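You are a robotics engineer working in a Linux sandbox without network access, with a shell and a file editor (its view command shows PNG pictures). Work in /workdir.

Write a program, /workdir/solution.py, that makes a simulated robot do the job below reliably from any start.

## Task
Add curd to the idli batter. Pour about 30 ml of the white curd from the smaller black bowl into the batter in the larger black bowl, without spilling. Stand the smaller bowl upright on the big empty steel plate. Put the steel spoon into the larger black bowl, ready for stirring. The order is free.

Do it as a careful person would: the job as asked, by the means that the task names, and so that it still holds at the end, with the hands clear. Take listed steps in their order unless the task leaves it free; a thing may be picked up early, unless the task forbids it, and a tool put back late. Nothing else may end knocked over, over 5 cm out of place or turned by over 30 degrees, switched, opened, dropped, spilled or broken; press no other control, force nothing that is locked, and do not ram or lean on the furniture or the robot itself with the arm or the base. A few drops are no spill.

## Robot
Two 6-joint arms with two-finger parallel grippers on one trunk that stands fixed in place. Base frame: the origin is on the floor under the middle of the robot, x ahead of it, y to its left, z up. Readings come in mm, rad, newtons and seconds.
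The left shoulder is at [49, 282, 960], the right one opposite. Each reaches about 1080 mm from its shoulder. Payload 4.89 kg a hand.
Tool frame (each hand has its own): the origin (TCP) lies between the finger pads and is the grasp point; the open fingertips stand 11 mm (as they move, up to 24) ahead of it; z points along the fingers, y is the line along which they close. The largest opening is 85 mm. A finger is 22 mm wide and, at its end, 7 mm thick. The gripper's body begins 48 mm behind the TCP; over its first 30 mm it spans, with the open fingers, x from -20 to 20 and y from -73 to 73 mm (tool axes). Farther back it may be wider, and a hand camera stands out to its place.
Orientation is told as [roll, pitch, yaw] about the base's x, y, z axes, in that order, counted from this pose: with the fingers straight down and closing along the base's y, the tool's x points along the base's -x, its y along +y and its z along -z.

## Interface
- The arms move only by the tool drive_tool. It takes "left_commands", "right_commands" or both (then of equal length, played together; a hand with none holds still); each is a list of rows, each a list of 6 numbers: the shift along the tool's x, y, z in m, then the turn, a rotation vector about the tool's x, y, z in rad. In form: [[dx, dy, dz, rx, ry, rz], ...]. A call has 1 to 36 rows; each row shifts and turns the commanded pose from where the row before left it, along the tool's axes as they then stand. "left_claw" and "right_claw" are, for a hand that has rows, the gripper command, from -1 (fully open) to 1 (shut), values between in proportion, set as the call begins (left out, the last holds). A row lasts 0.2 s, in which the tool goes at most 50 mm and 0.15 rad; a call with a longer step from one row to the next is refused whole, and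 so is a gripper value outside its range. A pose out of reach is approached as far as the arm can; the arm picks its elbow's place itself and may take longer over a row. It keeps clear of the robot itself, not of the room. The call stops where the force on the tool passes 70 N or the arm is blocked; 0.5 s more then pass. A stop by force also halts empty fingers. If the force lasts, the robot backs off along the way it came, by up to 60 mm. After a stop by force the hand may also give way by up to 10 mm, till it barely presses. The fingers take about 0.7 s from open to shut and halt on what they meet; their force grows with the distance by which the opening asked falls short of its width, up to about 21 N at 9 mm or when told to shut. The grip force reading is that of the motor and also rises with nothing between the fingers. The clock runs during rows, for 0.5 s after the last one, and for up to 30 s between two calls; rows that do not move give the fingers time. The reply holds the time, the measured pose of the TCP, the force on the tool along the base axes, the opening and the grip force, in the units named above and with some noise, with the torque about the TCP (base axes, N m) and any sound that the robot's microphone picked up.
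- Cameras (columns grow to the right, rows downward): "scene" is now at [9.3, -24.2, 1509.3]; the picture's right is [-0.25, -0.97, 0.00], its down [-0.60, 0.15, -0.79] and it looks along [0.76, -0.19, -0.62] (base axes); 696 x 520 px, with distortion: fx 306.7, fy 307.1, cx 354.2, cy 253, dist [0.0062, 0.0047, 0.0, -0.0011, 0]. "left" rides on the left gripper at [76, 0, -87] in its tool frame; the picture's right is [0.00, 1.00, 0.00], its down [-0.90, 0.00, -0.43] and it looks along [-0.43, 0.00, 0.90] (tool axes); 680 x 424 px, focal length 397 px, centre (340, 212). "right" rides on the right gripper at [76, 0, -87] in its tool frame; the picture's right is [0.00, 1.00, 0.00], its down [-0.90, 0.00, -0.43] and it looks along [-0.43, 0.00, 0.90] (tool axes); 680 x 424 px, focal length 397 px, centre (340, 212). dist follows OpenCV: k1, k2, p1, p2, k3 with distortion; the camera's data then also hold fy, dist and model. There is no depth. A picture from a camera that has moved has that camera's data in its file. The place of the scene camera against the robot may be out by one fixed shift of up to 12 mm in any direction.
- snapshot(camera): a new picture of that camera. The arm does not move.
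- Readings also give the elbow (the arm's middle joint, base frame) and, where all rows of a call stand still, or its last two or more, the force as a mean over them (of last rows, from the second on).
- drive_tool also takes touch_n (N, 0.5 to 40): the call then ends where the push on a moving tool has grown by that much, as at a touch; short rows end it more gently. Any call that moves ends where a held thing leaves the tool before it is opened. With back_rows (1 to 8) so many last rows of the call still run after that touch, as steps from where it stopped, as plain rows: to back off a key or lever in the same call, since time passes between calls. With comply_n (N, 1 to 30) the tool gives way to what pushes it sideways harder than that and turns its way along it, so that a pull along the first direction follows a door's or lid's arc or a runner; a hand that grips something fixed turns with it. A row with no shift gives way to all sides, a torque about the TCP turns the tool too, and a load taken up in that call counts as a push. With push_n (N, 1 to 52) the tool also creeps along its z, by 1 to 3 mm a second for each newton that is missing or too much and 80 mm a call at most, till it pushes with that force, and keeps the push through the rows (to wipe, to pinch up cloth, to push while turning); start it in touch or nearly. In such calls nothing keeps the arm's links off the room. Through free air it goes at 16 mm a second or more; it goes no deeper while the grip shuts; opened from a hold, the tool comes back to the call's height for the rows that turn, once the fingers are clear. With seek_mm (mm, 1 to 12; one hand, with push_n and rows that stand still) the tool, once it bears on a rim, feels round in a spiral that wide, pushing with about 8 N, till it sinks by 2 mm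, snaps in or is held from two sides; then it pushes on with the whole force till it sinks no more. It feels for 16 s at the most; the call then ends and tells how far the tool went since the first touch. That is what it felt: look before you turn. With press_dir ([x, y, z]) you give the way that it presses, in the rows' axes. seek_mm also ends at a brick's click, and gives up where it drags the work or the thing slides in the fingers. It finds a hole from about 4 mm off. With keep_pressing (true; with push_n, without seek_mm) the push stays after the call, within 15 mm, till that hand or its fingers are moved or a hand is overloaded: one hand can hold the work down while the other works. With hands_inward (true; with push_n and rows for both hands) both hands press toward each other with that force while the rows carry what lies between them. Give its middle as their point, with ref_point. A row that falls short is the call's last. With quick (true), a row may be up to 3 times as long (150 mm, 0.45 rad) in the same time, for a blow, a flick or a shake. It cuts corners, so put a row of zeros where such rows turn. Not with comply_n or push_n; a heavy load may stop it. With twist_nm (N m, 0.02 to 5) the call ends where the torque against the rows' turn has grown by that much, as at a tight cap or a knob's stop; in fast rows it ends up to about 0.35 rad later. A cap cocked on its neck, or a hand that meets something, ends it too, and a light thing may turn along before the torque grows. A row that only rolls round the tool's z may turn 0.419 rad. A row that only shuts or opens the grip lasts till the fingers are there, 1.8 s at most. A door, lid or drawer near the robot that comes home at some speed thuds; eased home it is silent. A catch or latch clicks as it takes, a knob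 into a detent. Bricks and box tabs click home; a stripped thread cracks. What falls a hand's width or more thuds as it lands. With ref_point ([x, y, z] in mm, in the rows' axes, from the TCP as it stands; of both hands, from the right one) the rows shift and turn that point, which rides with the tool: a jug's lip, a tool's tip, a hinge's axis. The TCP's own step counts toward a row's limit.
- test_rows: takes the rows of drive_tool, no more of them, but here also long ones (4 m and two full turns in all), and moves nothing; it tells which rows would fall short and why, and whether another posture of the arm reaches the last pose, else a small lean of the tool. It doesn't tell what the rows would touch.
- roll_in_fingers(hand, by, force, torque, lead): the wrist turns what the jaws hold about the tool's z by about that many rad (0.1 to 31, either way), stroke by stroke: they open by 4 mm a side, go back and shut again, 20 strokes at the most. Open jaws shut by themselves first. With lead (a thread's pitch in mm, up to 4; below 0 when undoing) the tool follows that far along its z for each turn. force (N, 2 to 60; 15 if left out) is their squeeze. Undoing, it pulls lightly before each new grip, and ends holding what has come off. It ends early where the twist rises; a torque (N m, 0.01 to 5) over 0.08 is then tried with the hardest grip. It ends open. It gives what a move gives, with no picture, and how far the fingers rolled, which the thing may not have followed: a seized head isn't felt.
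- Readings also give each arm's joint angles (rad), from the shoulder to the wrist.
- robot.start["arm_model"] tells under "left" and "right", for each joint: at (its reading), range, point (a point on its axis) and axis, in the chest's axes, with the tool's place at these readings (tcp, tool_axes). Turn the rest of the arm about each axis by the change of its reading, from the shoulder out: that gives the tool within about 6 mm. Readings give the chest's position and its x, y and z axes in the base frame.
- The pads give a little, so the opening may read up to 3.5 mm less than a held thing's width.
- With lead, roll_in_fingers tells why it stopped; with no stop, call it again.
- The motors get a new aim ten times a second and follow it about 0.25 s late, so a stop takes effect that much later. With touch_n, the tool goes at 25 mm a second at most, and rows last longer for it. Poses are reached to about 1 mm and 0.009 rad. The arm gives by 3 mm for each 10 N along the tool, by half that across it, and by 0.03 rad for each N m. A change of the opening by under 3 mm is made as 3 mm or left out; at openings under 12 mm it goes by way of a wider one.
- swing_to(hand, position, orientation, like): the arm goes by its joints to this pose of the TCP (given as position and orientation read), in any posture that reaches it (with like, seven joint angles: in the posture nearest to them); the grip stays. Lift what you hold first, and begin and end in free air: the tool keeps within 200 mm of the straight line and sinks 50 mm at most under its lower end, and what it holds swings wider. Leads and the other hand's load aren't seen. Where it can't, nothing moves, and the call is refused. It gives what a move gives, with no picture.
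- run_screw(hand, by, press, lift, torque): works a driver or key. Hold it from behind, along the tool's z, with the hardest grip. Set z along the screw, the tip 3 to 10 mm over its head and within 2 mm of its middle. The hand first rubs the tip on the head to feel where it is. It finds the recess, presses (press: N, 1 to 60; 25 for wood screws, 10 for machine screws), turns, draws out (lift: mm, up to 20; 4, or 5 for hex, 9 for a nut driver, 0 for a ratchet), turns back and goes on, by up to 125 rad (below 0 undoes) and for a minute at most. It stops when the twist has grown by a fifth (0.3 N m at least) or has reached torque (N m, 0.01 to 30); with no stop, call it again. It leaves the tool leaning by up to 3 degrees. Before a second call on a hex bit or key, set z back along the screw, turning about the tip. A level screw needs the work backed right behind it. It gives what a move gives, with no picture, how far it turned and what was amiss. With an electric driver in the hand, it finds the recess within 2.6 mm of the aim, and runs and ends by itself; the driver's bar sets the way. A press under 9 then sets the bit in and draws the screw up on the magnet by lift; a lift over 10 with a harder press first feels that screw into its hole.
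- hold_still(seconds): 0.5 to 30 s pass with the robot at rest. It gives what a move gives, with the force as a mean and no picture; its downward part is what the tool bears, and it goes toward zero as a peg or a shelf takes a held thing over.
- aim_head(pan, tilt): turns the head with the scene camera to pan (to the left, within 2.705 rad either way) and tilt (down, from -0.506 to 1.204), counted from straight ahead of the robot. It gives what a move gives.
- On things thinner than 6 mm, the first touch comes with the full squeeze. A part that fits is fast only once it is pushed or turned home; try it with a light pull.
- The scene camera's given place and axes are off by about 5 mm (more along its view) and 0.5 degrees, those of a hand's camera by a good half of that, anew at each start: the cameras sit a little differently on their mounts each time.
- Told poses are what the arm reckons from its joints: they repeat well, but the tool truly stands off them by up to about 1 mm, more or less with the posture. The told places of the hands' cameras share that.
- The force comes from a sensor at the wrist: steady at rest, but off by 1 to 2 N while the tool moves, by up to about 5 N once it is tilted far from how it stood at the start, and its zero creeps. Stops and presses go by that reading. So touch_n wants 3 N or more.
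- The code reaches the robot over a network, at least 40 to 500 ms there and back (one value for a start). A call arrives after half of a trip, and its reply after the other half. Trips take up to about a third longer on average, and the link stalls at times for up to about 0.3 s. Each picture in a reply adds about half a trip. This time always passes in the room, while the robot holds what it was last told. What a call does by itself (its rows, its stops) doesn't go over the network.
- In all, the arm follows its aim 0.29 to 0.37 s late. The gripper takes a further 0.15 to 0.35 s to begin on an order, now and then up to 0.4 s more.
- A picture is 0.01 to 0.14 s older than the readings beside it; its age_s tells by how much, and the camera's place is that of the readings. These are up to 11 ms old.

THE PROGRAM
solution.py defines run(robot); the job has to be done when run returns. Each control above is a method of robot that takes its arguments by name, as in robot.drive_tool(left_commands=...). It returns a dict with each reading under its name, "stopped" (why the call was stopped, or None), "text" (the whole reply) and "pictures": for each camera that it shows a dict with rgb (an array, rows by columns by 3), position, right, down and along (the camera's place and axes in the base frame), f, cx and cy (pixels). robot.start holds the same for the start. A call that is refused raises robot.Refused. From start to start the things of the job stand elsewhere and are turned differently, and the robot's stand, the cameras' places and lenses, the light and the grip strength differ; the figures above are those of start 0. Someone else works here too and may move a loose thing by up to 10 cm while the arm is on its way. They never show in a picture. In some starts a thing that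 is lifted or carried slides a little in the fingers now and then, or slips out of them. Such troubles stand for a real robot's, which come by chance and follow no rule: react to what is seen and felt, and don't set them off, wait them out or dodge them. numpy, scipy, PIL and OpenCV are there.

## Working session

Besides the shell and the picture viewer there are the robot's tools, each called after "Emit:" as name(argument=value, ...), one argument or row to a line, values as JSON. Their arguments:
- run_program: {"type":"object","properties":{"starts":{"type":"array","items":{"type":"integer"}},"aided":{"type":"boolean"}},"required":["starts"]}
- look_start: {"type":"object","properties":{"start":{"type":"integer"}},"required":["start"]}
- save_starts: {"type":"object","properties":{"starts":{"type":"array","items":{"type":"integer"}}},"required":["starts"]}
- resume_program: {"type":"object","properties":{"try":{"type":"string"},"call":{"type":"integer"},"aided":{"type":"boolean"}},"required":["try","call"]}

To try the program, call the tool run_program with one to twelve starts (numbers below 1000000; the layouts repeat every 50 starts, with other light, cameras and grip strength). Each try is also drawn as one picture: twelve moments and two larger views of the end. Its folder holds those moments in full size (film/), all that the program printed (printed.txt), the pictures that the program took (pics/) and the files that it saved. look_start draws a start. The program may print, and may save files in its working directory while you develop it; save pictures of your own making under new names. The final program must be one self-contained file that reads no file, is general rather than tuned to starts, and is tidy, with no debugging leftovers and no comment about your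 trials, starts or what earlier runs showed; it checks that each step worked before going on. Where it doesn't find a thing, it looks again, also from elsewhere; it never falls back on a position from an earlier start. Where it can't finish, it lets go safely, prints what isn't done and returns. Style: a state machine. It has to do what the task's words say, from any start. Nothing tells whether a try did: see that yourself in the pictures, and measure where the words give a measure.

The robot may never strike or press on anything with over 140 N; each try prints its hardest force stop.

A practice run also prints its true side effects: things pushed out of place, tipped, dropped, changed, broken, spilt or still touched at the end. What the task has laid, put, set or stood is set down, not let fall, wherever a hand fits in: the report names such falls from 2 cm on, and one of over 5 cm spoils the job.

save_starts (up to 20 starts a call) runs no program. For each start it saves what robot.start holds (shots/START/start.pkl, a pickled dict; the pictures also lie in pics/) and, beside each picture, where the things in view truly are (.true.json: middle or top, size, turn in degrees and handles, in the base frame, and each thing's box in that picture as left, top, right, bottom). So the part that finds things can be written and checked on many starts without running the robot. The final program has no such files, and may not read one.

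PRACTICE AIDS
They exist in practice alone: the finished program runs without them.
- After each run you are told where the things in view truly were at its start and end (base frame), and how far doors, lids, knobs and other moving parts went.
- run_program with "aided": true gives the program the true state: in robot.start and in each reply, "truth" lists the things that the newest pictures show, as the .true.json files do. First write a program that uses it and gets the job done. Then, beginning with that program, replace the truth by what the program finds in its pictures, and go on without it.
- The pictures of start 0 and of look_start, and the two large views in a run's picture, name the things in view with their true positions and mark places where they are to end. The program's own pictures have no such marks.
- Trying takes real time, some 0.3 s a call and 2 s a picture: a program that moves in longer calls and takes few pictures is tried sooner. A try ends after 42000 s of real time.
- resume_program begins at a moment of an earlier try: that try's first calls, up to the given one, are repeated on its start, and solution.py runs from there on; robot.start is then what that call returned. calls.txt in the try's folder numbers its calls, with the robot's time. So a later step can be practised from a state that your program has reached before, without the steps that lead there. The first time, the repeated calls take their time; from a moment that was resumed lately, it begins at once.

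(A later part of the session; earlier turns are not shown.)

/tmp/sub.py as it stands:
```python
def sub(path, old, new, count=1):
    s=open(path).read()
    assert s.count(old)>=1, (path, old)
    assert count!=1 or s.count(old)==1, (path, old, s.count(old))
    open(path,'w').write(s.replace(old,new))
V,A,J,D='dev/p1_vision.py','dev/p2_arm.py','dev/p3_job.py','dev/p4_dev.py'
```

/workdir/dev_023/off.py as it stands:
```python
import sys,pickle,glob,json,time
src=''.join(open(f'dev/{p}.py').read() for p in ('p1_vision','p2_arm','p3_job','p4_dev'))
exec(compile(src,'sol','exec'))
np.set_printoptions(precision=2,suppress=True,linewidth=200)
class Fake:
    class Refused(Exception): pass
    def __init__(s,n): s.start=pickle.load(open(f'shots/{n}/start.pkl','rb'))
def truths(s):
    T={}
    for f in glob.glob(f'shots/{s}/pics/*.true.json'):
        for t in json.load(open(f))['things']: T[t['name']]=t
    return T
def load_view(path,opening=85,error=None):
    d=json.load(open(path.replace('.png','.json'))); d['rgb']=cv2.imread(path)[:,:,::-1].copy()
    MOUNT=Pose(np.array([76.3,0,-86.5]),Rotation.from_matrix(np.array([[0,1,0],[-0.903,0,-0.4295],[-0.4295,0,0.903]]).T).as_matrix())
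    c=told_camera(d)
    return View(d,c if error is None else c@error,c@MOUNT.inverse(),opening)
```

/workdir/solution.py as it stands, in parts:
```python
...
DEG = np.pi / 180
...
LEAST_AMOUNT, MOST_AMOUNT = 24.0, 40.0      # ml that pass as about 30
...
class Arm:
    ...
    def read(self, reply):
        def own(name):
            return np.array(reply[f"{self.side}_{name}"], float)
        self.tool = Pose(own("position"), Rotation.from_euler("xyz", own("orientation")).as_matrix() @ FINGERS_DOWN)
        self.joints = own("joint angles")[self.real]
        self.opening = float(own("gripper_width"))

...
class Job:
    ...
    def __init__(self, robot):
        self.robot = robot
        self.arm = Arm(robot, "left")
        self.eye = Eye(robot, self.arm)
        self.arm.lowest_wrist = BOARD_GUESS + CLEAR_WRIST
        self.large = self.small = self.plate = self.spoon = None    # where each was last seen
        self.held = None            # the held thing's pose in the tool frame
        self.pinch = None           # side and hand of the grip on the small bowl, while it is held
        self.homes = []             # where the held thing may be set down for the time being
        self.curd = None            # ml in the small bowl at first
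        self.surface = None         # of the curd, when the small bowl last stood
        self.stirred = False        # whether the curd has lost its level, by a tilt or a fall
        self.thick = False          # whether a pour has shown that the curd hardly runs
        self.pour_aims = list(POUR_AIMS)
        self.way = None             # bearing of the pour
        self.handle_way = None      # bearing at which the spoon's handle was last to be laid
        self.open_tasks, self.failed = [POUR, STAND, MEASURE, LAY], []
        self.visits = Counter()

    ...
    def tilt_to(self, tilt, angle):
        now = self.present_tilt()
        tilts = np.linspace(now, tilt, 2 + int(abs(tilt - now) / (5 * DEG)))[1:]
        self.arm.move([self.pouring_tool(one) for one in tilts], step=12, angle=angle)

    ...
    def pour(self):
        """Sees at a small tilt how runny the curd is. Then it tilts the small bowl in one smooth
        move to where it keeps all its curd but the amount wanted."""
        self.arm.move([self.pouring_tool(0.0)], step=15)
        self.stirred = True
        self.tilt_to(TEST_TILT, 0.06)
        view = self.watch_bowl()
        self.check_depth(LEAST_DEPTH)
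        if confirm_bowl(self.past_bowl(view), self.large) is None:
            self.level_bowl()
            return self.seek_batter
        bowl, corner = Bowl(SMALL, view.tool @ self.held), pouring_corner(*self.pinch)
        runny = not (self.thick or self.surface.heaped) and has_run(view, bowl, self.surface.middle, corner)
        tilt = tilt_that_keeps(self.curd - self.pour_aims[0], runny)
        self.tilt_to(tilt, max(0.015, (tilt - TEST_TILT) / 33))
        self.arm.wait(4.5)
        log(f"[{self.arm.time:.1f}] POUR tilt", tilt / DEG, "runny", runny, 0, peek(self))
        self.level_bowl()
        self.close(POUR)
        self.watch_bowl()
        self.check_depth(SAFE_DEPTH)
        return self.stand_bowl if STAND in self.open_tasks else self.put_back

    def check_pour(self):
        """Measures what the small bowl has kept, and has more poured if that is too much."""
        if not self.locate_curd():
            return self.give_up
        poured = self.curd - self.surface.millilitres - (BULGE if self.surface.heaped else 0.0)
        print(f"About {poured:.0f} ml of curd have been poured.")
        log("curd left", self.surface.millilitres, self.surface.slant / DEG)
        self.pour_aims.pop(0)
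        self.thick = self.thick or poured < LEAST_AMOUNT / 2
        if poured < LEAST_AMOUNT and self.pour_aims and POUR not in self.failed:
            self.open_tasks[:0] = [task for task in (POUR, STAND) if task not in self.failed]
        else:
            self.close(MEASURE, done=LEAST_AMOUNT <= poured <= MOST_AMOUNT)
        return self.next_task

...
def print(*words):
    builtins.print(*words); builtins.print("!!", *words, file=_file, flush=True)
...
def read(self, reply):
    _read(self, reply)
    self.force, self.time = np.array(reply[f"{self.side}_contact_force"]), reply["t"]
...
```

```bash
cd /workdir && cat dev/p1_vision.py
```

```text
"""Add curd to the idli batter.

The left hand does the job and its camera does all the seeing; the right hand is parked.
The camera measures how much curd there is. The small bowl is pinched by its wall and tilted
over the large one to the angle at which it keeps all but 30 ml, and is then stood on the steel
plate. There the rest is measured, and more is poured if too little went over. Last, the spoon
is laid into the batter with its handle on the rim.

Lengths are in mm and angles in rad, in the base frame unless said otherwise.
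"""
import copy
import itertools
from collections import Counter
from dataclasses import dataclass, replace

import cv2
import numpy as np
from scipy import ndimage
from scipy.spatial.transform import Rotation

UP = np.array([0.0, 0.0, 1.0])
FINGERS_DOWN = np.diag([-1.0, 1.0, -1.0])
DEG = np.pi / 180

TIP = 24.0                      # the nearly shut fingertips stand so far ahead of the TCP
WALL = 2.6                      # thickness of a bowl's wall
SQUARENESS = 2.8                # exponent of the bowls' superelliptic plan
EDGE_BIAS = 0.35                # px by which blur moves an edge toward its dark side
PLATE_RADIUS, PLATE_HEIGHT = 123.0, 23.0
SPOON_OUTLINE = np.array([(-66, 3), (-59, 5), (-35, 5.1), (-10, 4.4), (12, 3.7), (30, 6),
                          (34, 9.8), (40, 12.5), (48, 13.5), (56, 12), (62, 8.5), (66, 2)])
SPOON_HEIGHT = 4.0
BOARD_GUESS = 870.0             # rough height of the board; the camera measures it

LEAST_AMOUNT, MOST_AMOUNT = 24.0, 40.0      # ml that pass as about 30
POUR_AIMS = (30.0, 30.0, 35.0)  # ml in all that the first pour and each further one aim at
# Curd stops flowing with so many ml left in the small bowl at these tilts (degrees).
THICK_KEEPS = np.array([(42, 95.0), (50, 78.0), (54.5, 70.0), (58, 64.0), (64, 56.0), (72, 47.5), (82, 39.0)])
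RUNNY_KEEPS = np.array([(33, 80.0), (38.5, 63.5), (41, 57.0), (48, 41.0), (55.5, 27.5)])
TEST_TILT, STEEPEST = 30 * DEG, 82 * DEG
RUNNY_SLANT = 16 * DEG          # at the test tilt, only runny curd lies more slanted in its bowl
BULGE = 5.5                     # ml that a thick heap holds beyond the plane through its edge
POUR_GAP = 14.0                 # between the small bowl's underside and the large bowl's rim
LOOK_LIFT = 20.0
WALL_GAP, HANDLE_GAP = 19.0, 24.0   # openings of the fingers for the bowl's wall and the spoon's handle
GRIP_DEPTHS = (14.0, 22.0)      # of the fingertips on the bowl's wall, as the curd allows
SAFE_DEPTH, LEAST_DEPTH = 12.0, 8.0     # with less, the grip is renewed before a carry, and before a pour
BACK_OFF = 45.0
HANDLE_PLACES = (-14.0, -5.0, -23.0)    # for the grip along the spoon, in the order tried
SPOON_PAST_MIDDLE, SPOON_TIP_HEIGHT, SPOON_OVER_RIM = 12.0, 7.0, 15.0
CARRY, SPOON_CARRY, CLEAR_HAND, CLEAR_WRIST = 78.0, 64.0, 120.0, 205.0      # heights over the board
LEAST_ELBOW = 0.15              # bend that keeps some reach in hand
MOST_VISITS = 7

PARKING = (340.0, -480.0, 1250.0)
FAR_BOARD, NEAR_BOARD, PLATE_SIDE = (800, 190), (610, 150), (620, -170)
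WHOLE_BOARD = [(600, 100), (780, 200), (620, -200), (800, -50), (560, 280), (880, 250), (500, -50)]

POUR = "pouring about 30 ml of curd into the batter"
STAND = "standing the small bowl on the steel plate"
MEASURE = "making sure of the amount poured"
LAY = "putting the spoon into the large bowl"


def log(*words):
    print(*(np.round(w, 2) if isinstance(w, (float, np.ndarray, np.floating)) else w for w in words))


# ---------------------------------------------------------------- geometry

def turn(vector):
    """The rotation matrix of a rotation vector."""
    return cv2.Rodrigues(np.asarray(vector, float))[0]


def turn_vector(matrix):
    return Rotation.from_matrix(matrix).as_rotvec()


def heading(angle):
    return np.array([np.cos(angle), np.sin(angle), 0.0])


def bearing(vector):
    return np.arctan2(vector[1], vector[0])


def wrap(angle, period=2 * np.pi):
    return (angle + period / 2) % period - period / 2


def apart(a, b):
    """Horizontal distance between two points."""
    return float(np.hypot(a[0] - b[0], a[1] - b[1]))


@dataclass(frozen=True)
class Pose:
    p: np.ndarray
    R: np.ndarray

    def __call__(self, points):
        return np.asarray(points) @ self.R.T + self.p

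    def __matmul__(self, other):
        return Pose(self(other.p), self.R @ other.R)

    def inverse(self):
        return Pose(-self.R.T @ self.p, self.R.T)

    def shifted(self, shift):
        return Pose(self.p + shift, self.R)

    def toward(self, other, part):
        """The pose that lies this part of the way to the other."""
        return Pose(self.p + part * (other.p - self.p),
                    turn(part * turn_vector(other.R @ self.R.T)) @ self.R)


def upright(point, yaw):
    return Pose(np.asarray(point, float), turn(UP * yaw))


def finger_parts(opening):
    """Corner points of the two fingers and of their links, in the tool frame."""
    half = opening / 2
    tip = TIP - 13 * (opening / 85) ** 2
    base = tip - 40
    finger = [(11, half, tip), (11, half + 7, tip), (12, half + 14, tip - 11), (12, half + 14, base), (12, half, base)]
    link = [(14, half, base), (14, half + 17, base), (18, half + 24, base - 8),
            (20, 0.6 * half + 46, -48), (20, half, -48)]
    return [np.array([(sx * x, sy * y, z) for x, y, z in part for sx in (-1, 1)])
            for part in (finger, link) for sy in (-1, 1)]


# ---------------------------------------------------------------- pictures

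class View:
    """One picture of the hand camera, with its pose and the parts that the hand hides."""

    def __init__(self, picture, camera, tool, opening):
        self.camera, self.tool = camera, tool
        self.f = picture["f"]
        self.centre = np.array([picture["cx"], picture["cy"]]) - 0.5
        self.rgb = np.asarray(picture["rgb"], np.float32) / 255
        self.grey = self.rgb.mean(2)
        self.light = self.grey ** 1.6
        self.bright = np.percentile(self.grey, 85)
        self.free = np.zeros(self.grey.shape, np.uint8)
        self.free[3:-3, 3:-3] = 1
        for part in finger_parts(opening):
            self.free = self.without(tool(part), 5).free

    def project(self, points):
        local = (np.asarray(points) - self.camera.p) @ self.camera.R
        return self.centre + self.f * local[..., :2] / np.maximum(local[..., 2:], 1.0)

    def without(self, points, margin):
        """This view with the hull of some points hidden, and a margin of so many px around it."""
        view = copy.copy(self)
        view.free = self.free.copy()
        hull = cv2.convexHull(self.project(points).clip(-9000, 9000).round().astype(np.int32))
        cv2.fillConvexPoly(view.free, hull, 0)
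        cv2.polylines(view.free, [hull], True, 0, 2 * margin)
        return view

    def sample(self, image, pixels, order=1):
        return ndimage.map_coordinates(image, [pixels[..., 1], pixels[..., 0]], order=order)

    def sees(self, pixels):
        return self.sample(self.free, pixels, 0) > 0

    def from_above(self, image, centre, reach, step):
        """The image redrawn on the level plane through centre: rows run along y, columns along x."""
        ticks = np.arange(-reach, reach + step / 2, step)
        x, y = np.meshgrid(ticks, ticks)
        points = centre + np.stack([x, y, np.zeros_like(x)], -1)
        pixels = self.project(points).astype(np.float32)
        shrink = step * self.f / np.linalg.norm(centre - self.camera.p)
        smooth = cv2.GaussianBlur(image, (0, 0), max(0.5, 0.45 * shrink))
        return cv2.remap(smooth, pixels, None, cv2.INTER_LINEAR), self.sees(pixels), points


def sum_along(maps, points, normals, step):
    """For each place of the maps, the mean edge evidence along an outline laid around it."""
    reach = int(np.abs(points).max() / step) + 2
    size = maps[0].shape
    padded = [cv2.copyMakeBorder(one, reach, reach, reach, reach, cv2.BORDER_CONSTANT) for one in maps]
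    total = np.zeros(size, np.float32)
    layers = np.round(normals / np.pi * len(maps)).astype(int) % len(maps)
    for (column, row), layer in zip(np.round(points / step).astype(int) + reach, layers):
        total += padded[layer][row:row + size[0], column:column + size[1]]
    return total / len(points)


# ---------------------------------------------------------------- bowls

ROUND = np.linspace(0, 2 * np.pi, 120, endpoint=False)
CIRCLE = np.stack([np.cos(ROUND), np.sin(ROUND)], 1)
PLAN = np.pad(CIRCLE / np.linalg.norm(CIRCLE, SQUARENESS, axis=1, keepdims=True), ((0, 0), (0, 1)))
ALONG_PLAN = np.roll(PLAN, -1, 0) - np.roll(PLAN, 1, 0)


def plan_radius(points):
    return (abs(points[..., 0]) ** SQUARENESS + abs(points[..., 1]) ** SQUARENESS) ** (1 / SQUARENESS)


@dataclass(frozen=True)
class Shape:
    """A rounded square bowl with a conical wall. Its frame lies in the middle of its foot."""
    rim: float          # half width of the rim's centre line
    rim_height: float
    slope: float        # half width that the wall gains with each mm of height
    foot: float         # half width of the foot

    def inside(self, height):
        return self.rim - WALL / 2 * np.hypot(1, self.slope) + self.slope * (height - self.rim_height)

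    def body(self):
        """Points on the outside."""
        knee = 0.28 * self.rim_height
        rings = [(self.rim + WALL / 2, self.rim_height + WALL / 2),
                 (self.inside(knee) + WALL, knee), (self.foot, 0.0)]
        return np.concatenate([PLAN[::5] * half + UP * height for half, height in rings])


SMALL = Shape(43.7, 42.75, 0.41, 22.0)
LARGE = Shape(54.7, 49.7, 0.447, 28.0)


@dataclass(frozen=True)
class Bowl:
    shape: Shape
    pose: Pose
    level: float = None     # height of a level content over the foot; None if it lies uneven
    rim_found: int = 0      # outline points that the picture confirmed
    level_found: int = 0
    match: float = 0.0      # their share of those in sight
    black: float = 0.0      # share of the rim in sight that shows black

    @property
    def yaw(self):
        return bearing(self.pose.R[:, 0])


def bowl_edges(view, bowl):
    """The edges that a bowl should show, in three runs: the rim's outside, the rim's inside where
    it hides the content, and the content's shore. Gives their pixels, their normals (from dark
    to bright) and which of them are in sight."""
    shape = bowl.shape
    eye = bowl.pose.inverse()(view.camera.p)
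    level = bowl.level if bowl.level is not None else shape.rim_height - 6
    line = PLAN * shape.rim + UP * shape.rim_height
    shore = PLAN * shape.inside(level) + UP * level
    aside = np.cross(line - eye, ALONG_PLAN)
    aside *= WALL / 2 / np.linalg.norm(aside, axis=1, keepdims=True)

    def seen_at(points, height):
        return plan_radius(eye + (points - eye) * ((height - eye[2]) / (points[:, 2:] - eye[2])))

    under = PLAN * (shape.rim - 11 * shape.slope) + UP * (shape.rim_height - 10)
    even = bowl.level is not None
    in_sight = np.concatenate([seen_at(under, shape.rim_height) < shape.rim - 1.0,
                               seen_at(line - aside, level) < shape.inside(level) + (-2.0 if even else 1.0),
                               (seen_at(shore, shape.rim_height) < shape.rim - 3.0) & even])
    points = np.concatenate([line + aside, line - aside, shore])
    pixels = view.project(bowl.pose(points))
    tangents = view.project(bowl.pose(points + np.tile(ALONG_PLAN, (3, 1)))) - pixels
    normals = np.stack([-tangents[:, 1], tangents[:, 0]], 1)
    normals /= np.linalg.norm(normals, axis=1, keepdims=True)
    normals[len(PLAN):] *= -1
    return pixels - EDGE_BIAS * normals, normals, in_sight


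def nearest_edges(view, pixels, normals, reach):
    """Along each normal, the steepest rise of brightness within reach px. Gives how far off it
    lies, whether it is a clear one, and whether that stretch of the picture is free."""
    steps = np.arange(-reach - 2, reach + 2.01, 0.25)
    path = pixels[:, None] + normals[:, None] * steps[:, None]
    profile = view.sample(view.light, path)
    rise = 4 * ndimage.gaussian_filter1d(profile, 3, axis=1, order=1)
    best = rise[:, 8:-8].argmax(1) + 8
    rows = np.arange(len(best))
    before, peak, after = (rise[rows, best + k] for k in (-1, 0, 1))
    offset = steps[best] + 0.125 * ((before - after) / np.minimum(before - 2 * peak + after, -1e-9)).clip(-1, 1)
    dark, bright = profile[rows, best - 8], profile[rows, best + 8]
    clear = (peak >= before) & (peak >= after) & (peak > 0.02) & (bright > 1.8 * dark)
    return offset, clear, view.sees(path[:, ::4]).all(1)


def fit_bowl(view, vary, spread, reaches):
    """Fits the bowl vary(x) to the picture's edges, from x = 0; spread tells how far each x may be off."""
    spread = np.asarray(spread, float)
    x = np.zeros(len(spread))
    for reach in reaches:
        pixels, normals, in_sight = bowl_edges(view, vary(x))
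        offset, clear, free = nearest_edges(view, pixels, normals, reach)
        use = in_sight & clear & free
        slopes = np.stack([((bowl_edges(view, vary(x + 0.01 * step))[0] - pixels) * normals).sum(1)[use] / 0.01
                           for step in np.diag(spread)], 1)
        change = np.zeros(len(x))
        for scale in (reach, reach / 3, reach / 6, reach / 6):
            weight = 1 / (1 + ((offset[use] - slopes @ change) / scale) ** 2) / max(scale, 1.0) ** 2
            change = np.linalg.solve(slopes.T * weight @ slopes + np.eye(len(x)),
                                     slopes.T * weight @ offset[use] - x / spread)
        x += change * spread
    bowl = vary(x)
    pixels, normals, in_sight = bowl_edges(view, bowl)
    offset, clear, free = nearest_edges(view, pixels, normals, 2)
    found = (in_sight & clear & free & (abs(offset) < 1.0)).reshape(3, -1)
    rim = view.project(bowl.pose(PLAN * (bowl.shape.rim - 0.3) + UP * bowl.shape.rim_height))
    black = view.sample(view.grey, rim[view.sees(rim)]) < 0.5 * view.bright
    return replace(bowl, rim_found=int(found[:2].sum()), level_found=int(found[2].sum()),
                   match=found.sum() / max((in_sight & free).sum(), 1), black=black.sum() / max(black.size, 1))


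def edge_count(view, bowl):
    """How many of a bowl's outline points lie on sharp edges of the picture."""
    pixels, normals, in_sight = bowl_edges(view, bowl)
    offset, clear, free = nearest_edges(view, pixels, normals, 3)
    return np.exp(-(offset / 1.5) ** 2)[in_sight & clear & free].sum()


def edge_score(view, bowl):
    """How well the picture's dark-to-bright edges agree, roughly, with a bowl's."""
    pixels, normals, in_sight = bowl_edges(view, bowl)
    width = 2.5 * view.f / np.linalg.norm(bowl.pose.p - view.camera.p)
    dark, bright = (view.sample(view.grey, pixels + side * width * normals) for side in (-1, 1))
    return ((bright - dark) / (bright + dark + 0.1)).clip(-0.4, 0.4)[in_sight & view.sees(pixels)].sum()


def fit_standing_bowl(view, guess, reaches=(6, 4, 2, 2), height_spread=6.0):
    def vary(x):
        level = None if guess.level is None else guess.level + x[4]
        return Bowl(guess.shape, upright(guess.pose.p + x[:3], guess.yaw + x[3]), level)
    return fit_bowl(view, vary, (8, 8, height_spread, 0.2, 5), reaches)


def dark_rings(view, shape, around, reach, even):
    """The likeliest places for a bowl: where a dark ring of its size lies around a bright patch
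    or, if its content may be uneven, on a bright ground."""
    step = 3.0
    grey, free, points = view.from_above(view.grey, around + UP * (shape.rim_height - 5), reach + 70, step)
    darkest = cv2.erode(grey, np.ones((5, 5), np.uint8))
    in_sight = sum_along([free.astype(np.float32)], shape.rim * CIRCLE, ROUND, step)
    ring = sum_along([darkest * free], shape.rim * CIRCLE, ROUND, step) / np.maximum(in_sight, 0.01)
    width = (int(0.8 * shape.rim / step),) * 2
    patch = cv2.blur(grey * free, width) / np.maximum(cv2.blur(free.astype(np.float32), width), 0.5)
    if not even:
        patch = (patch + 2 * sum_along([darkest * free], (shape.rim + 16) * CIRCLE, ROUND, step)) / 3
    score = (patch - ring) / (patch + ring + 0.2) * (in_sight > 0.4)
    score[np.linalg.norm(points[..., :2] - around[:2], axis=-1) > reach] = 0
    peaks = np.argwhere((score == ndimage.maximum_filter(score, 11)) & (score > 0.2))
    return [points[tuple(peak)][:2] for peak in sorted(peaks, key=lambda peak: -score[tuple(peak)])[:4]]


def find_bowl(view, shape, around, reach, even=True):
    """The best match for a bowl of this shape standing within reach of a point, or None."""
    found = []
    level = shape.rim_height - 15 if even else None
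    for middle in dark_rings(view, shape, around, reach, even):
        guess = Bowl(shape, upright([*middle, around[2]], 0.0), level)
        for ticks, yaws in (((-10, -5, 0, 5, 10), (0, 0.39, 0.79, 1.18)), ((-2.5, 0, 2.5), (-0.15, 0, 0.15))):
            guess = max((replace(guess, pose=upright(guess.pose.p + (dx, dy, 0), guess.yaw + yaw))
                         for dx, dy, yaw in itertools.product(ticks, ticks, yaws)),
                        key=lambda bowl: edge_score(view, bowl))
        scale = view.f / np.linalg.norm(guess.pose.p - view.camera.p)
        bowl = fit_standing_bowl(view, guess, (max(3, round(5 * scale)), max(3, round(3 * scale)), 2, 2))
        if stands_out(bowl) and abs(bowl.pose.p[2] - around[2]) < 20:
            found.append(bowl)
    return max(found, key=lambda bowl: bowl.rim_found + bowl.level_found, default=None)


def stands_out(bowl):
    if bowl.level is None:
        return bowl.rim_found >= 45 and bowl.match > 0.48 and bowl.black > 0.5
    return (bowl.rim_found >= 28 and bowl.level_found >= 35 and bowl.match > 0.6
            and 10 < bowl.level < bowl.shape.rim_height - 2)


def confirm_bowl(view, bowl, height_spread=1.0, least_found=20):
    """The bowl as the picture shows it, perhaps in part only, if it stands about as given; or None."""
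    seen = fit_standing_bowl(view, bowl, (12, 7, 4, 2, 2), height_spread)
    log("confirm", "small" if bowl.shape == SMALL else "large", seen.pose.p - bowl.pose.p, seen.level, seen.rim_found, seen.level_found, seen.match, seen.black)
    clear = seen.rim_found + seen.level_found >= least_found and seen.black > 0.5
    return seen if clear and apart(seen.pose.p, bowl.pose.p) < 8 else None


def follow_held_bowl(view, held, level):
    """The small bowl's pose in the tool frame, after any slide between the pads; None if it doesn't show."""
    tips = UP * (TIP - 6)

    def fit(way, slide):
        def vary(x):
            spin = turn(x[3:6])
            return Bowl(SMALL, view.tool @ Pose(tips - spin @ tips + x[:3] + way * (slide + x[6]), spin) @ held, level)
        return fit_bowl(view, vary, (0.5, 0.4, 0.5, 0.01, 0.005, 0.004, 4.0), (7, 4, 2, 2))

    ways = [np.array([np.sin(angle), 0.0, np.cos(angle)]) for angle in (0.0, 0.4, 0.8)]
    steepest_first = sorted(ways, key=lambda way: view.tool.R[2] @ way)
    fits = [fit(way, slide) for way in steepest_first for slide in (0, 3, 6, 9, 12, 15)]
    counts = np.array([edge_count(view, bowl) for bowl in fits])
    log("follow", counts.astype(int))
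    if counts.max() < 10:
        return None
    return view.tool.inverse() @ fits[np.argmax(counts > 0.85 * counts.max())].pose


# ---------------------------------------------------------------- the curd

def bottom_height(radius):
    """How high the small bowl's inside lies at this half width."""
    return np.maximum(WALL, (radius - SMALL.inside(0)) / SMALL.slope)


@dataclass(frozen=True)
class Surface:
    """The curd's surface, as a plane in the small bowl's frame."""
    middle: float
    rise: np.ndarray

    def height(self, points):
        return self.middle + points[..., :2] @ self.rise

    @property
    def slant(self):
        return np.arctan(np.linalg.norm(self.rise))

    @property
    def heaped(self):
        return self.slant > RUNNY_SLANT

    @property
    def millilitres(self):
        grid = np.stack(np.meshgrid(*[np.arange(-44.0, 45.0)] * 2), -1)
        depth = np.minimum(self.height(grid), SMALL.rim_height + WALL / 2) - bottom_height(plan_radius(grid))
        return depth.clip(0).sum() / 1000


def inner_wall(view, bowl):
    """Points on the small bowl's inside, in its frame, along rays from the rim to the middle.
    Also gives which of them are in sight, and which of those show black rather than curd."""
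    radii = np.arange(SMALL.inside(SMALL.rim_height - 2), 0, -0.12)
    points = PLAN[:, None] * radii[:, None] + UP * bottom_height(radii)[:, None]
    eye = bowl.pose.inverse()(view.camera.p)
    at_rim = eye + (points - eye) * (SMALL.rim_height - eye[2]) / (points[..., 2:] - eye[2])
    pixels = view.project(bowl.pose(points))
    in_sight = (plan_radius(at_rim) < SMALL.rim - 3) & view.sees(pixels)
    grey = view.sample(view.grey, pixels)
    black, white = np.percentile(grey[in_sight], (2, 85)) if in_sight.any() else (0.0, 0.0)
    return points, in_sight, in_sight & (grey < min(black + 0.36 * (white - black), 0.65 * white))


def has_run(view, bowl, level, corner):
    """Whether curd of this level has run far up the tilted bowl's wall toward a corner."""
    points, in_sight, bare = inner_wall(view, bowl)
    slants = np.arctan2(points[..., 2] - level, points @ heading(corner))
    band = in_sight & (abs(slants - RUNNY_SLANT) < 4 * DEG)
    log("band", band.sum(), bare[band].sum())
    return bare[band].sum() <= 0.6 * band.sum()


def curd_surface(view, bowl):
    """The plane through the line where the white curd meets the small bowl's black inside, or None."""
    points, in_sight, bare = inner_wall(view, bowl)
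    first = np.minimum(bare.shape[1] - bare[:, ::-1].argmax(1), bare.shape[1] - 1)
    rays = np.arange(len(PLAN))
    shore = points[rays, first][bare.any(1) & (in_sight & ~bare)[rays, first]]
    if len(shore) < 15:
        return None
    terms, weight = np.column_stack([np.ones(len(shore)), shore[:, :2]]), np.ones(len(shore))
    for scale in (6, 3, 1.5, 1.5, 1.5, 1.5):
        plane = np.linalg.solve(terms.T * weight @ terms + np.diag([0, 1, 1]), terms.T * weight @ shore[:, 2])
        weight = 1 / (1 + ((shore[:, 2] - terms @ plane) / scale) ** 2)
    log("surface", len(shore), weight.mean(), plane[0], np.arctan(plane[1:]) / DEG)
    return Surface(plane[0], plane[1:]) if weight.mean() > 0.4 else None


# ---------------------------------------------------------------- plate and spoon

def edge_maps(image, free, directions, full):
    """For each direction, how clearly (0 to 1) an edge runs across it at each place of a colour image."""
    logged = np.log(image + 0.08)
    gx, gy = (cv2.Sobel(logged, cv2.CV_32F, *order, scale=0.125) for order in ((1, 0), (0, 1)))
    xx, xy, yy = ((a * b).mean(2) for a, b in ((gx, gx), (gx, gy), (gy, gy)))
    strength = np.sqrt(xx + yy)
    angle = 0.5 * np.arctan2(2 * xy, xx - yy)
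    clear = (strength / full).clip(0, 1) * cv2.erode(free.astype(np.uint8), np.ones((3, 3), np.uint8))
    return [(clear * np.cos(angle - direction) ** 8).astype(np.float32) for direction in directions], clear


DIRECTIONS = np.arange(12) * np.pi / 12


def find_plate(view, around, reach, least_seen=0.45):
    """The middle of the big steel plate's foot within reach of a point on the board, or None."""
    step = 2.0
    image, free, points = view.from_above(view.rgb, around + UP * PLATE_HEIGHT, reach + PLATE_RADIUS + 9, step)
    maps, _ = edge_maps(image, free, DIRECTIONS, 0.04)
    maps = [cv2.dilate(one, np.ones((2, 2), np.uint8)) for one in maps]
    in_sight = sum_along([free.astype(np.float32)], PLATE_RADIUS * CIRCLE, ROUND, step)
    along = np.max([sum_along(maps, (PLATE_RADIUS + more) * CIRCLE, ROUND, step) for more in (-2, 0, 2)], 0)
    across = sum_along(maps, PLATE_RADIUS * CIRCLE, ROUND + np.pi / 2, step)
    coloured = ((image.max(2) - image.min(2)) > 0.4 * image.max(2) + 0.05) & free
    filled = cv2.blur(coloured.astype(np.float32), (int(PLATE_RADIUS * 1.3 / step),) * 2)
    score = (along - across) / np.maximum(in_sight, least_seen) - filled
    score[np.linalg.norm(points[..., :2] - around[:2], axis=-1) > reach] = 0
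    best = np.unravel_index(score.argmax(), score.shape)
    log("plate", score[best], in_sight[best])
    return points[best] - UP * PLATE_HEIGHT if score[best] > 0.72 else None


def spoon_outline(grow=0.0):
    """Points along the spoon's outline (x toward its head) and the directions of their normals."""
    corners = np.concatenate([SPOON_OUTLINE, SPOON_OUTLINE[::-1] * [1, -1], SPOON_OUTLINE[:1]])
    lengths = np.linalg.norm(np.diff(corners, axis=0), axis=1) * np.where(corners[1:, 0] + corners[:-1, 0] > 60, 2, 1)
    marks = np.concatenate([[0], lengths.cumsum()])
    at = np.linspace(0, marks[-1], 80, endpoint=False)
    points = np.stack([np.interp(at, marks, corners[:, k]) for k in (0, 1)], 1)
    tangents = np.roll(points, -1, 0) - np.roll(points, 1, 0)
    normals = np.arctan2(tangents[:, 0], -tangents[:, 1])
    return points + grow * np.stack([np.cos(normals), np.sin(normals)], 1), normals


def match_outline(view, middle, reach, step, yaws, part=slice(None), least_seen=1.0, loneliness=0.4):
    """The best score and pose for a part of the spoon's outline within reach of a point, at that
    point's height. Loneliness is the weight of having bare board around it, and no edges that
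    run on past its ends."""
    image, free, points = view.from_above(view.rgb, middle, reach + 88, step)
    maps, clear = edge_maps(image, free, DIRECTIONS, 0.035 * step ** 0.5)
    if step > 1:
        maps = [cv2.dilate(one, np.ones((2, 2), np.uint8)) for one in maps]
    busy = np.where(free, np.maximum(clear, image.mean(2) < 0.4 * view.bright), 0.5 * least_seen).astype(np.float32)
    outside = np.linalg.norm(points[..., :2] - middle[:2], axis=-1) > reach
    outline, normals = (one[part] for one in spoon_outline())
    margin = spoon_outline(11.0)[0][part][::2]
    past_ends = np.array(list(itertools.product((-84, -78, -72, 72, 78, 84), (-4.5, 4.5))))
    best = (-np.inf, None)
    for yaw in yaws:
        spin = turn(UP * yaw)[:2, :2].T
        score = sum_along(maps, outline @ spin, normals + yaw, step)
        if least_seen < 1:
            score /= np.maximum(sum_along([free.astype(np.float32)], outline @ spin, normals, step), least_seen)
        score -= loneliness * (sum_along([busy], margin @ spin, normals[::2], step)
                               + sum_along(maps, past_ends @ spin, np.full(len(past_ends), yaw + np.pi / 2), step))
        score[outside] = -1
        place = np.unravel_index(score.argmax(), score.shape)
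        if score[place] > best[0]:
            best = (score[place], upright(points[place], yaw))
    return best


def confirm_spoon(view, spoon, least_seen):
    """The bettered pose of the spoon if it lies on the board about as given, or None."""
    yaws = bearing(spoon.R[:, 0]) + np.arange(-4, 4.1, 0.5) * DEG
    score, seen = match_outline(view, spoon.p + UP * SPOON_HEIGHT, 6, 0.8, yaws, least_seen=least_seen)
    log("spoon", score, seen.p - spoon.p)
    return seen.shifted(-UP * SPOON_HEIGHT) if score > 0.45 else None


def find_spoon(view, around, reach):
    """The pose of the steel spoon (x toward its head) lying within reach of a point, or None."""
    _, rough = match_outline(view, around + UP * SPOON_HEIGHT, reach, 2.0, np.arange(0, 360, 4) * DEG)
    return confirm_spoon(view, rough.shifted(-UP * SPOON_HEIGHT), 1.0)


def spoon_dips(view, bowl, way):
    """Whether the spoon's handle runs out over the large bowl's rim near the bearing way, with
    its head under the batter."""
    along = spoon_outline()[0][:, 0]
    handle_part, head_part = (-60 < along) & (along < -5), along > 28
    yaws = way + np.pi + np.arange(-24, 24.1, 1.5) * DEG
    over_rim = bowl.pose.p + UP * (LARGE.rim_height + 6)
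    handle, _ = match_outline(view, over_rim + heading(way) * 35, 24, 0.8, yaws, handle_part, loneliness=0)
    head, _ = match_outline(view, over_rim + heading(way) * 75, 30, 0.8, yaws, head_part, loneliness=0)
    log("handle", handle, "head", head)
    return handle > 0.72 and head < 0.63
```

```bash
cd /workdir && cat dev/p2_arm.py; cat dev/t_audit.py
```

```text
# ---------------------------------------------------------------- the arm

class Trouble(Exception):
    """A step went wrong in a way that the state machine may get over."""


class Arm:
    """One arm: its kinematics, its moves and its last readings."""

    def __init__(self, robot, side):
        self.robot, self.side = robot, side
        model = robot.start["arm_model"][side]
        chest = Pose(np.array(robot.start["chest position"]), np.array(robot.start["chest axes"]).T)
        self.real = np.linalg.norm(model["axis"], axis=1) > 0.5
        axes = np.array(model["axis"])[self.real] @ chest.R.T
        self.axes = axes / np.linalg.norm(axes, axis=1, keepdims=True)
        self.points = chest(np.array(model["point"])[self.real])
        self.rest = np.array(model["at"])[self.real]
        self.limits = np.array(model["range"])[self.real]
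        self.limits[2, 0] = max(self.limits[2, 0], LEAST_ELBOW)
        self.rest_tool = chest @ Pose(np.array(model["tcp"]), np.array(model["tool_axes"]).T)
        self.lowest_wrist = -np.inf
        self.read(robot.start)

    def read(self, reply):
        def own(name):
            return np.array(reply[f"{self.side}_{name}"], float)
        self.tool = Pose(own("position"), Rotation.from_euler("xyz", own("orientation")).as_matrix() @ FINGERS_DOWN)
        self.joints = own("joint angles")[self.real]
        self.opening = float(own("gripper_width"))

    def forward(self, joints):
        """The tool's pose, and a point and the axis of each joint."""
        link = Pose(np.zeros(3), np.eye(3))
        points, axes = [], []
        for axis, point, angle in zip(self.axes, self.points, joints - self.rest):
            points.append(link(point))
            axes.append(link.R @ axis)
            spin = turn(axis * angle)
            link = link @ Pose(point - spin @ point, spin)
        return link @ self.rest_tool, np.array(points), np.array(axes)

    def solve(self, pose, joints):
        """Joint angles for a pose, found from the given ones, and the wrist's height; or None."""
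        for _ in range(25):
            tool, points, axes = self.forward(joints)
            error = np.concatenate([(pose.p - tool.p) / 300, cv2.Rodrigues(pose.R @ tool.R.T)[0].ravel()])
            if np.abs(error).max() < 2e-3:
                return joints, points[3:5, 2].min()
            jacobian = np.vstack([np.cross(axes, tool.p - points).T / 300, axes.T])
            change = jacobian.T @ np.linalg.solve(jacobian @ jacobian.T + 1e-3 * np.eye(6), error)
            joints = joints + change * min(1.0, 0.5 / max(np.abs(change).max(), 1e-9))
        return None

    def strain(self, poses, joints=None, slack=0.0):
        """How near a run of poses comes to the arm's limits, from 0 (easy) to inf (beyond them).
        It starts from the given joints or, without any, as suits the first pose."""
        worst = 0.0
        for pose in poses:
            found = self.solve(pose, self.rest if joints is None else joints)
            if found is None:
                return np.inf
            if joints is None:
                found[0][5] = wrap(found[0][5])
            joints, wrist = found
            spare = np.minimum(joints - self.limits[:, 0], self.limits[:, 1] - joints)
            spare = min(spare.min() - 0.12, abs(np.sin(joints[4])) - 0.3, (wrist - self.lowest_wrist) / 80)
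            if spare < -slack:
                return np.inf
            worst = max(worst, 1 - spare / 0.45)
        return worst

    def drive(self, rows, **options):
        """Plays rows; returns why they were stopped, or None."""
        for first in range(0, len(rows), 36):
            reply = self.robot.drive_tool(**{f"{self.side}_commands": rows[first:first + 36]}, **options)
            self.read(reply)
            if reply["stopped"]:
                log("stopped:", reply["stopped"][:70])
                return reply["stopped"]
        return None

    def rows(self, legs, step, angle, ease=True):
        """Rows along the legs, each a list of poses; the tool slows down at the end of each leg."""
        rows, here = [], self.tool
        for leg in legs:
            poses = [here, *leg]
            marks = np.cumsum([0] + [max(np.linalg.norm(b.p - a.p) / step,
                                         np.linalg.norm(turn_vector(b.R @ a.R.T)) / angle, 1e-6)
                                     for a, b in zip(poses, poses[1:])])
            count = int(np.ceil(marks[-1])) + (2 if ease and marks[-1] > 0.4 else 0)
            speeds = np.minimum(np.minimum(np.arange(1, count + 1), np.arange(count, 0, -1)), 3 if ease else 1)
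            for mark in speeds.cumsum() / speeds.sum() * marks[-1]:
                k = min(np.searchsorted(marks, mark), len(poses) - 1)
                there = poses[k - 1].toward(poses[k], (mark - marks[k - 1]) / (marks[k] - marks[k - 1]))
                change = here.inverse() @ there
                rows.append([*(change.p / 1000).tolist(), *turn_vector(change.R).tolist()])
                here = there
        return rows

    def move(self, *legs, step=40.0, angle=0.12, opening=None):
        """Goes through free air along the legs and checks that it got there."""
        options = {} if opening is None else {f"{self.side}_claw": 1 - opening / 42.5}
        stopped = self.drive(self.rows(legs, step, angle), **options)
        miss = self.tool.inverse() @ legs[-1][-1]
        if stopped or np.linalg.norm(miss.p) > 6 or np.linalg.norm(turn_vector(miss.R)) > 0.05:
            raise Trouble(f"the {self.side} hand did not get where it should ({stopped or 'it fell short'})")

    def feel(self, goal, step, force=4.0):
        """Goes slowly toward a pose; returns whether a touch ended the move."""
        return self.drive(self.rows([[goal]], step, 0.05, ease=False), touch_n=force) is not None

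    def grip(self, opening):
        self.drive([[0.0] * 6], **{f"{self.side}_claw": 1 - opening / 42.5})

    def wait(self, seconds):
        self.read(self.robot.hold_still(seconds=seconds))

    def route(self, goal, height, load=None):
        """Legs that take the tool (or its load, given in the tool frame) up to a height, across and
        down to the goal, turning about the vertical and bending inward as the arm needs; or None."""
        load = load or Pose(np.zeros(3), np.eye(3))
        start, end = self.tool @ load, goal @ load
        first, last = (pose.shifted(UP * max(0.0, height - pose.p[2])) for pose in (start, end))
        *_, z, w = Rotation.from_matrix(last.R @ first.R.T).as_quat()
        short = wrap(2 * np.arctan2(z, w))
        spins = (short, short - np.copysign(2 * np.pi, short))
        for spin, inward, lead in itertools.product(spins, (0, 80, 160), (1.0, 0.4, 2.5)):
            unspun = Pose(last.p, turn(-UP * spin) @ last.R)
            across = [Pose(first.toward(last, part ** (1 / lead)).p - (inward * np.sin(np.pi * part), 0, 0),
                           turn(UP * spin * part) @ first.toward(unspun, part).R)
                      for part in np.linspace(0, 1, 8 + int(4 * abs(spin)))[1:]]
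            legs = [[pose @ load.inverse() for pose in leg] for leg in ([first], across, [end])]
            if self.strain(itertools.chain(*legs[1:]), self.joints, slack=0.07) < np.inf:
                return legs
        return None

    def travel(self, goal, height, load=None, **options):
        legs = self.route(goal, height, load)
        if legs is None:
            raise Trouble("no way leads to the next pose")
        self.move(*legs, **options)


# ---------------------------------------------------------------- the hand camera

def told_camera(picture):
    axes = np.stack([picture["right"], picture["down"], picture["along"]], 1)
    return Pose(np.array(picture["position"], float), Rotation.from_matrix(axes).as_matrix())


class Eye:
    """The hand camera. From the bowls that it sees from several sides it learns how it truly
    sits on its mount and how high the board is."""

    def __init__(self, robot, arm):
        self.robot, self.arm = robot, arm
        self.mount = arm.tool.inverse() @ told_camera(robot.start["pictures"][arm.side])
        self.error = Pose(np.zeros(3), np.eye(3))
        self.board = BOARD_GUESS
        self.stands, self.sightings = [], []
        self.first_valid = 0        # the stands before this one have been left since

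    def look(self):
        picture = self.robot.snapshot(camera=self.arm.side)["pictures"][self.arm.side]
        told = told_camera(picture)
        return View(picture, told @ self.error, told @ self.mount.inverse(), self.arm.opening)

    def look_at(self, target, distance, yaw, opening=85, slanted=False):
        """A view of a point, as steep as the arm allows unless slanted, with the hand near this yaw; or None."""
        pitches = (-0.25, -0.45) if slanted else (0.35, 0.15, -0.05, -0.25, -0.45)
        for pitch, aside in itertools.product(pitches, (0.0, 0.5, -0.5, 1.0, -1.0, 1.5, -1.5)):
            R = turn(UP * (yaw + aside)) @ turn([0, pitch, 0]) @ FINGERS_DOWN
            pose = Pose(target - R @ self.mount([0, 0, distance]), R)
            if self.arm.strain([pose]) < 0.7:
                legs = self.arm.route(pose, self.board + CLEAR_HAND)
                if legs:
                    self.arm.move(*legs, opening=opening)
                    return self.look()
        return None

    def forget_stands(self):
        self.first_valid = len(self.stands)

    def learn(self, view, bowl):
        """Takes in a sighting of a bowl that stands on the board; returns it with its place bettered."""
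        stand = next((k for k, place in enumerate(self.stands)
                      if k >= self.first_valid and apart(place, bowl.pose.p) < 12), len(self.stands))
        if stand == len(self.stands):
            self.stands.append(bowl.pose.p)
        self.sightings.append((stand, view.tool @ self.mount, view.camera.inverse()(bowl.pose.p)))
        count = 7 + 2 * len(self.stands)    # the mount's shift and turn, the board's height, the stands
        rows = [np.eye(7, count) / np.array([2.5, 2.5, 4.5, 0.005, 0.005, 0.005, 15.0])[:, None]]
        wanted = [rows[0][:, 6] * BOARD_GUESS]
        for k, told, local in self.sightings:
            row = np.zeros((3, count))
            row[:, :3], row[:, 3:6] = told.R, told.R @ np.cross(np.eye(3), local).T
            row[0, 7 + 2 * k] = row[1, 8 + 2 * k] = row[2, 6] = -1
            distance = np.linalg.norm(local)
            ray = told.R @ local / distance
            along = np.outer(ray, ray)
            weight = (np.eye(3) - along) / 0.5 + along / (0.5 + (distance / 230) ** 2)
            rows.append(weight @ row)
            wanted.append(-weight @ told(local))
        x = np.linalg.lstsq(np.vstack(rows), np.concatenate(wanted), rcond=None)[0]
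        self.error, self.board = Pose(x[:3], turn(x[3:6])), x[6]
        self.stands = [np.array([*place, self.board]) for place in x[7:].reshape(-1, 2)]
        log("learn", "small" if bowl.shape == SMALL else "large", self.stands[stand], "level", bowl.level, bowl.rim_found, bowl.level_found, bowl.black)
        return replace(bowl, pose=upright(self.stands[stand], bowl.yaw))
exec(open('dev/off.py').read())
import builtins,re,os
P=builtins.print; log=lambda *w: None
rows=[]
def crop(v,f,c,txt):
    img,_,_=v.from_above(v.rgb,c,75,0.62); im=(img[:,:,::-1]*255).astype(np.uint8).copy()
    cv2.putText(im,txt,(3,14),0,.45,(0,0,0),3); cv2.putText(im,txt,(3,14),0,.45,(0,255,255),1); return cv2.resize(im,(240,240))
for run in sys.argv[1:]:
    L=[];S=[];R=[]
    for f in sorted(glob.glob(run+'/pics/*_left.png'))[1:]:
        v=load_view(f,85); a=v.camera.R[:,2]
        if a[2]>-0.7: continue
        d=(898-v.camera.p[2])/a[2]; at=v.camera.p+a*d; at[2]=868
        if abs(d-215)>7: continue
        b=find_bowl(v,LARGE,at,25)
        if b and b.rim_found>70: L.append((f,v,b)); continue
        if at[1]>-60:
            b=find_bowl(v,SMALL,at,25)
            if b and b.rim_found>70: S.append((f,v,b))
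        else:
            b=find_bowl(v,SMALL,at,25,even=False)
            if b: R.append((f,v,b,curd_surface(v,b)))
    c0=Surface(S[0][2].level,np.zeros(2)).millilitres; s=R[-1][3]
    after=[x for x in L if x[0]>R[-1][0]]
    g=LARGE.millilitres(L[0][2].level,after[0][2].level)
    P(run,f'curd {c0:.0f} left(plane) {s.millilitres:.0f} slant {s.slant/DEG:.0f} diff {c0-s.millilitres:.1f} batter rise {g:.1f}')
    T=lambda x,t: crop(x[1],x[0],x[2].pose.p+UP*38,t)
    rows.append(np.hstack([T(S[0],run[5:]+f' {c0:.0f}ml'),T(R[-1],'curd after'),T(L[0],'batter before'),T(after[0],f'after {g:.0f}'),T(after[-1],'end')]))
cv2.imwrite('m.png',np.vstack(rows))
```

```bash
cd /workdir && python3 - <<'E'
exec(open('/tmp/sub.py').read())
sub(V,'''BULGE = 5.5 ''','''HEAP_LEAD = 5.5 * DEG           # thick curd that a pour has heaped at the lip needs so much less tilt
BULGE = 5.5 ''')
sub(J,'''        self.surface = None         # of the curd''','''        self.poured = 0.0           # ml, as last measured
        self.surface = None         # of the curd''')
sub(J,'''        self.tilt_to(tilt, max(0.015''','''        if self.surface.heaped and self.poured >= LEAST_AMOUNT / 2:
            tilt -= HEAP_LEAD
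        self.tilt_to(tilt, max(0.015''')
sub(J,'''        poured = self.curd - self.surface.millilitres - (BULGE if self.surface.heaped else 0.0)
        print(f"About {poured:.0f} ml''','''        self.poured = self.curd - self.surface.millilitres - (BULGE if self.surface.heaped else 0.0)
        print(f"About {self.poured:.0f} ml''')
sub(J,'''        self.thick = self.thick or poured < LEAST_AMOUNT / 2
        if poured < LEAST_AMOUNT''','''        self.thick = self.thick or self.poured < LEAST_AMOUNT / 2
        if self.poured < LEAST_AMOUNT''')
sub(J,'''done=LEAST_AMOUNT <= poured <= MOST_AMOUNT''','''done=LEAST_AMOUNT <= self.poured <= MOST_AMOUNT''')
E
python3 dev/final.py && cp solution.py /tmp/final_034.py && diff /tmp/final_026.py solution.py
```

```text
attributes never read set() | lines 1406 | longest 119
41a42
> HEAP_LEAD = 5.5 * DEG           # thick curd that a pour has heaped at the lip needs so much less tilt
868a870
>         self.poured = 0.0           # ml, as last measured
1235a1238,1239
>         if self.surface.heaped and self.poured >= LEAST_AMOUNT / 2:
>             tilt -= HEAP_LEAD
1248,1249c1252,1253
<         poured = self.curd - self.surface.millilitres - (BULGE if self.surface.heaped else 0.0)
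<         print(f"About {poured:.0f} ml of curd have been poured.")
---
>         self.poured = self.curd - self.surface.millilitres - (BULGE if self.surface.heaped else 0.0)
>         print(f"About {self.poured:.0f} ml of curd have been poured.")
1251,1252c1255,1256
<         self.thick = self.thick or poured < LEAST_AMOUNT / 2
<         if poured < LEAST_AMOUNT and self.pour_aims and POUR not in self.failed:
---
>         self.thick = self.thick or self.poured < LEAST_AMOUNT / 2
>         if self.poured < LEAST_AMOUNT and self.pour_aims and POUR not in self.failed:
1255c1259
<             self.close(MEASURE, done=LEAST_AMOUNT <= poured <= MOST_AMOUNT)
---
>             self.close(MEASURE, done=LEAST_AMOUNT <= self.poured <= MOST_AMOUNT)
```

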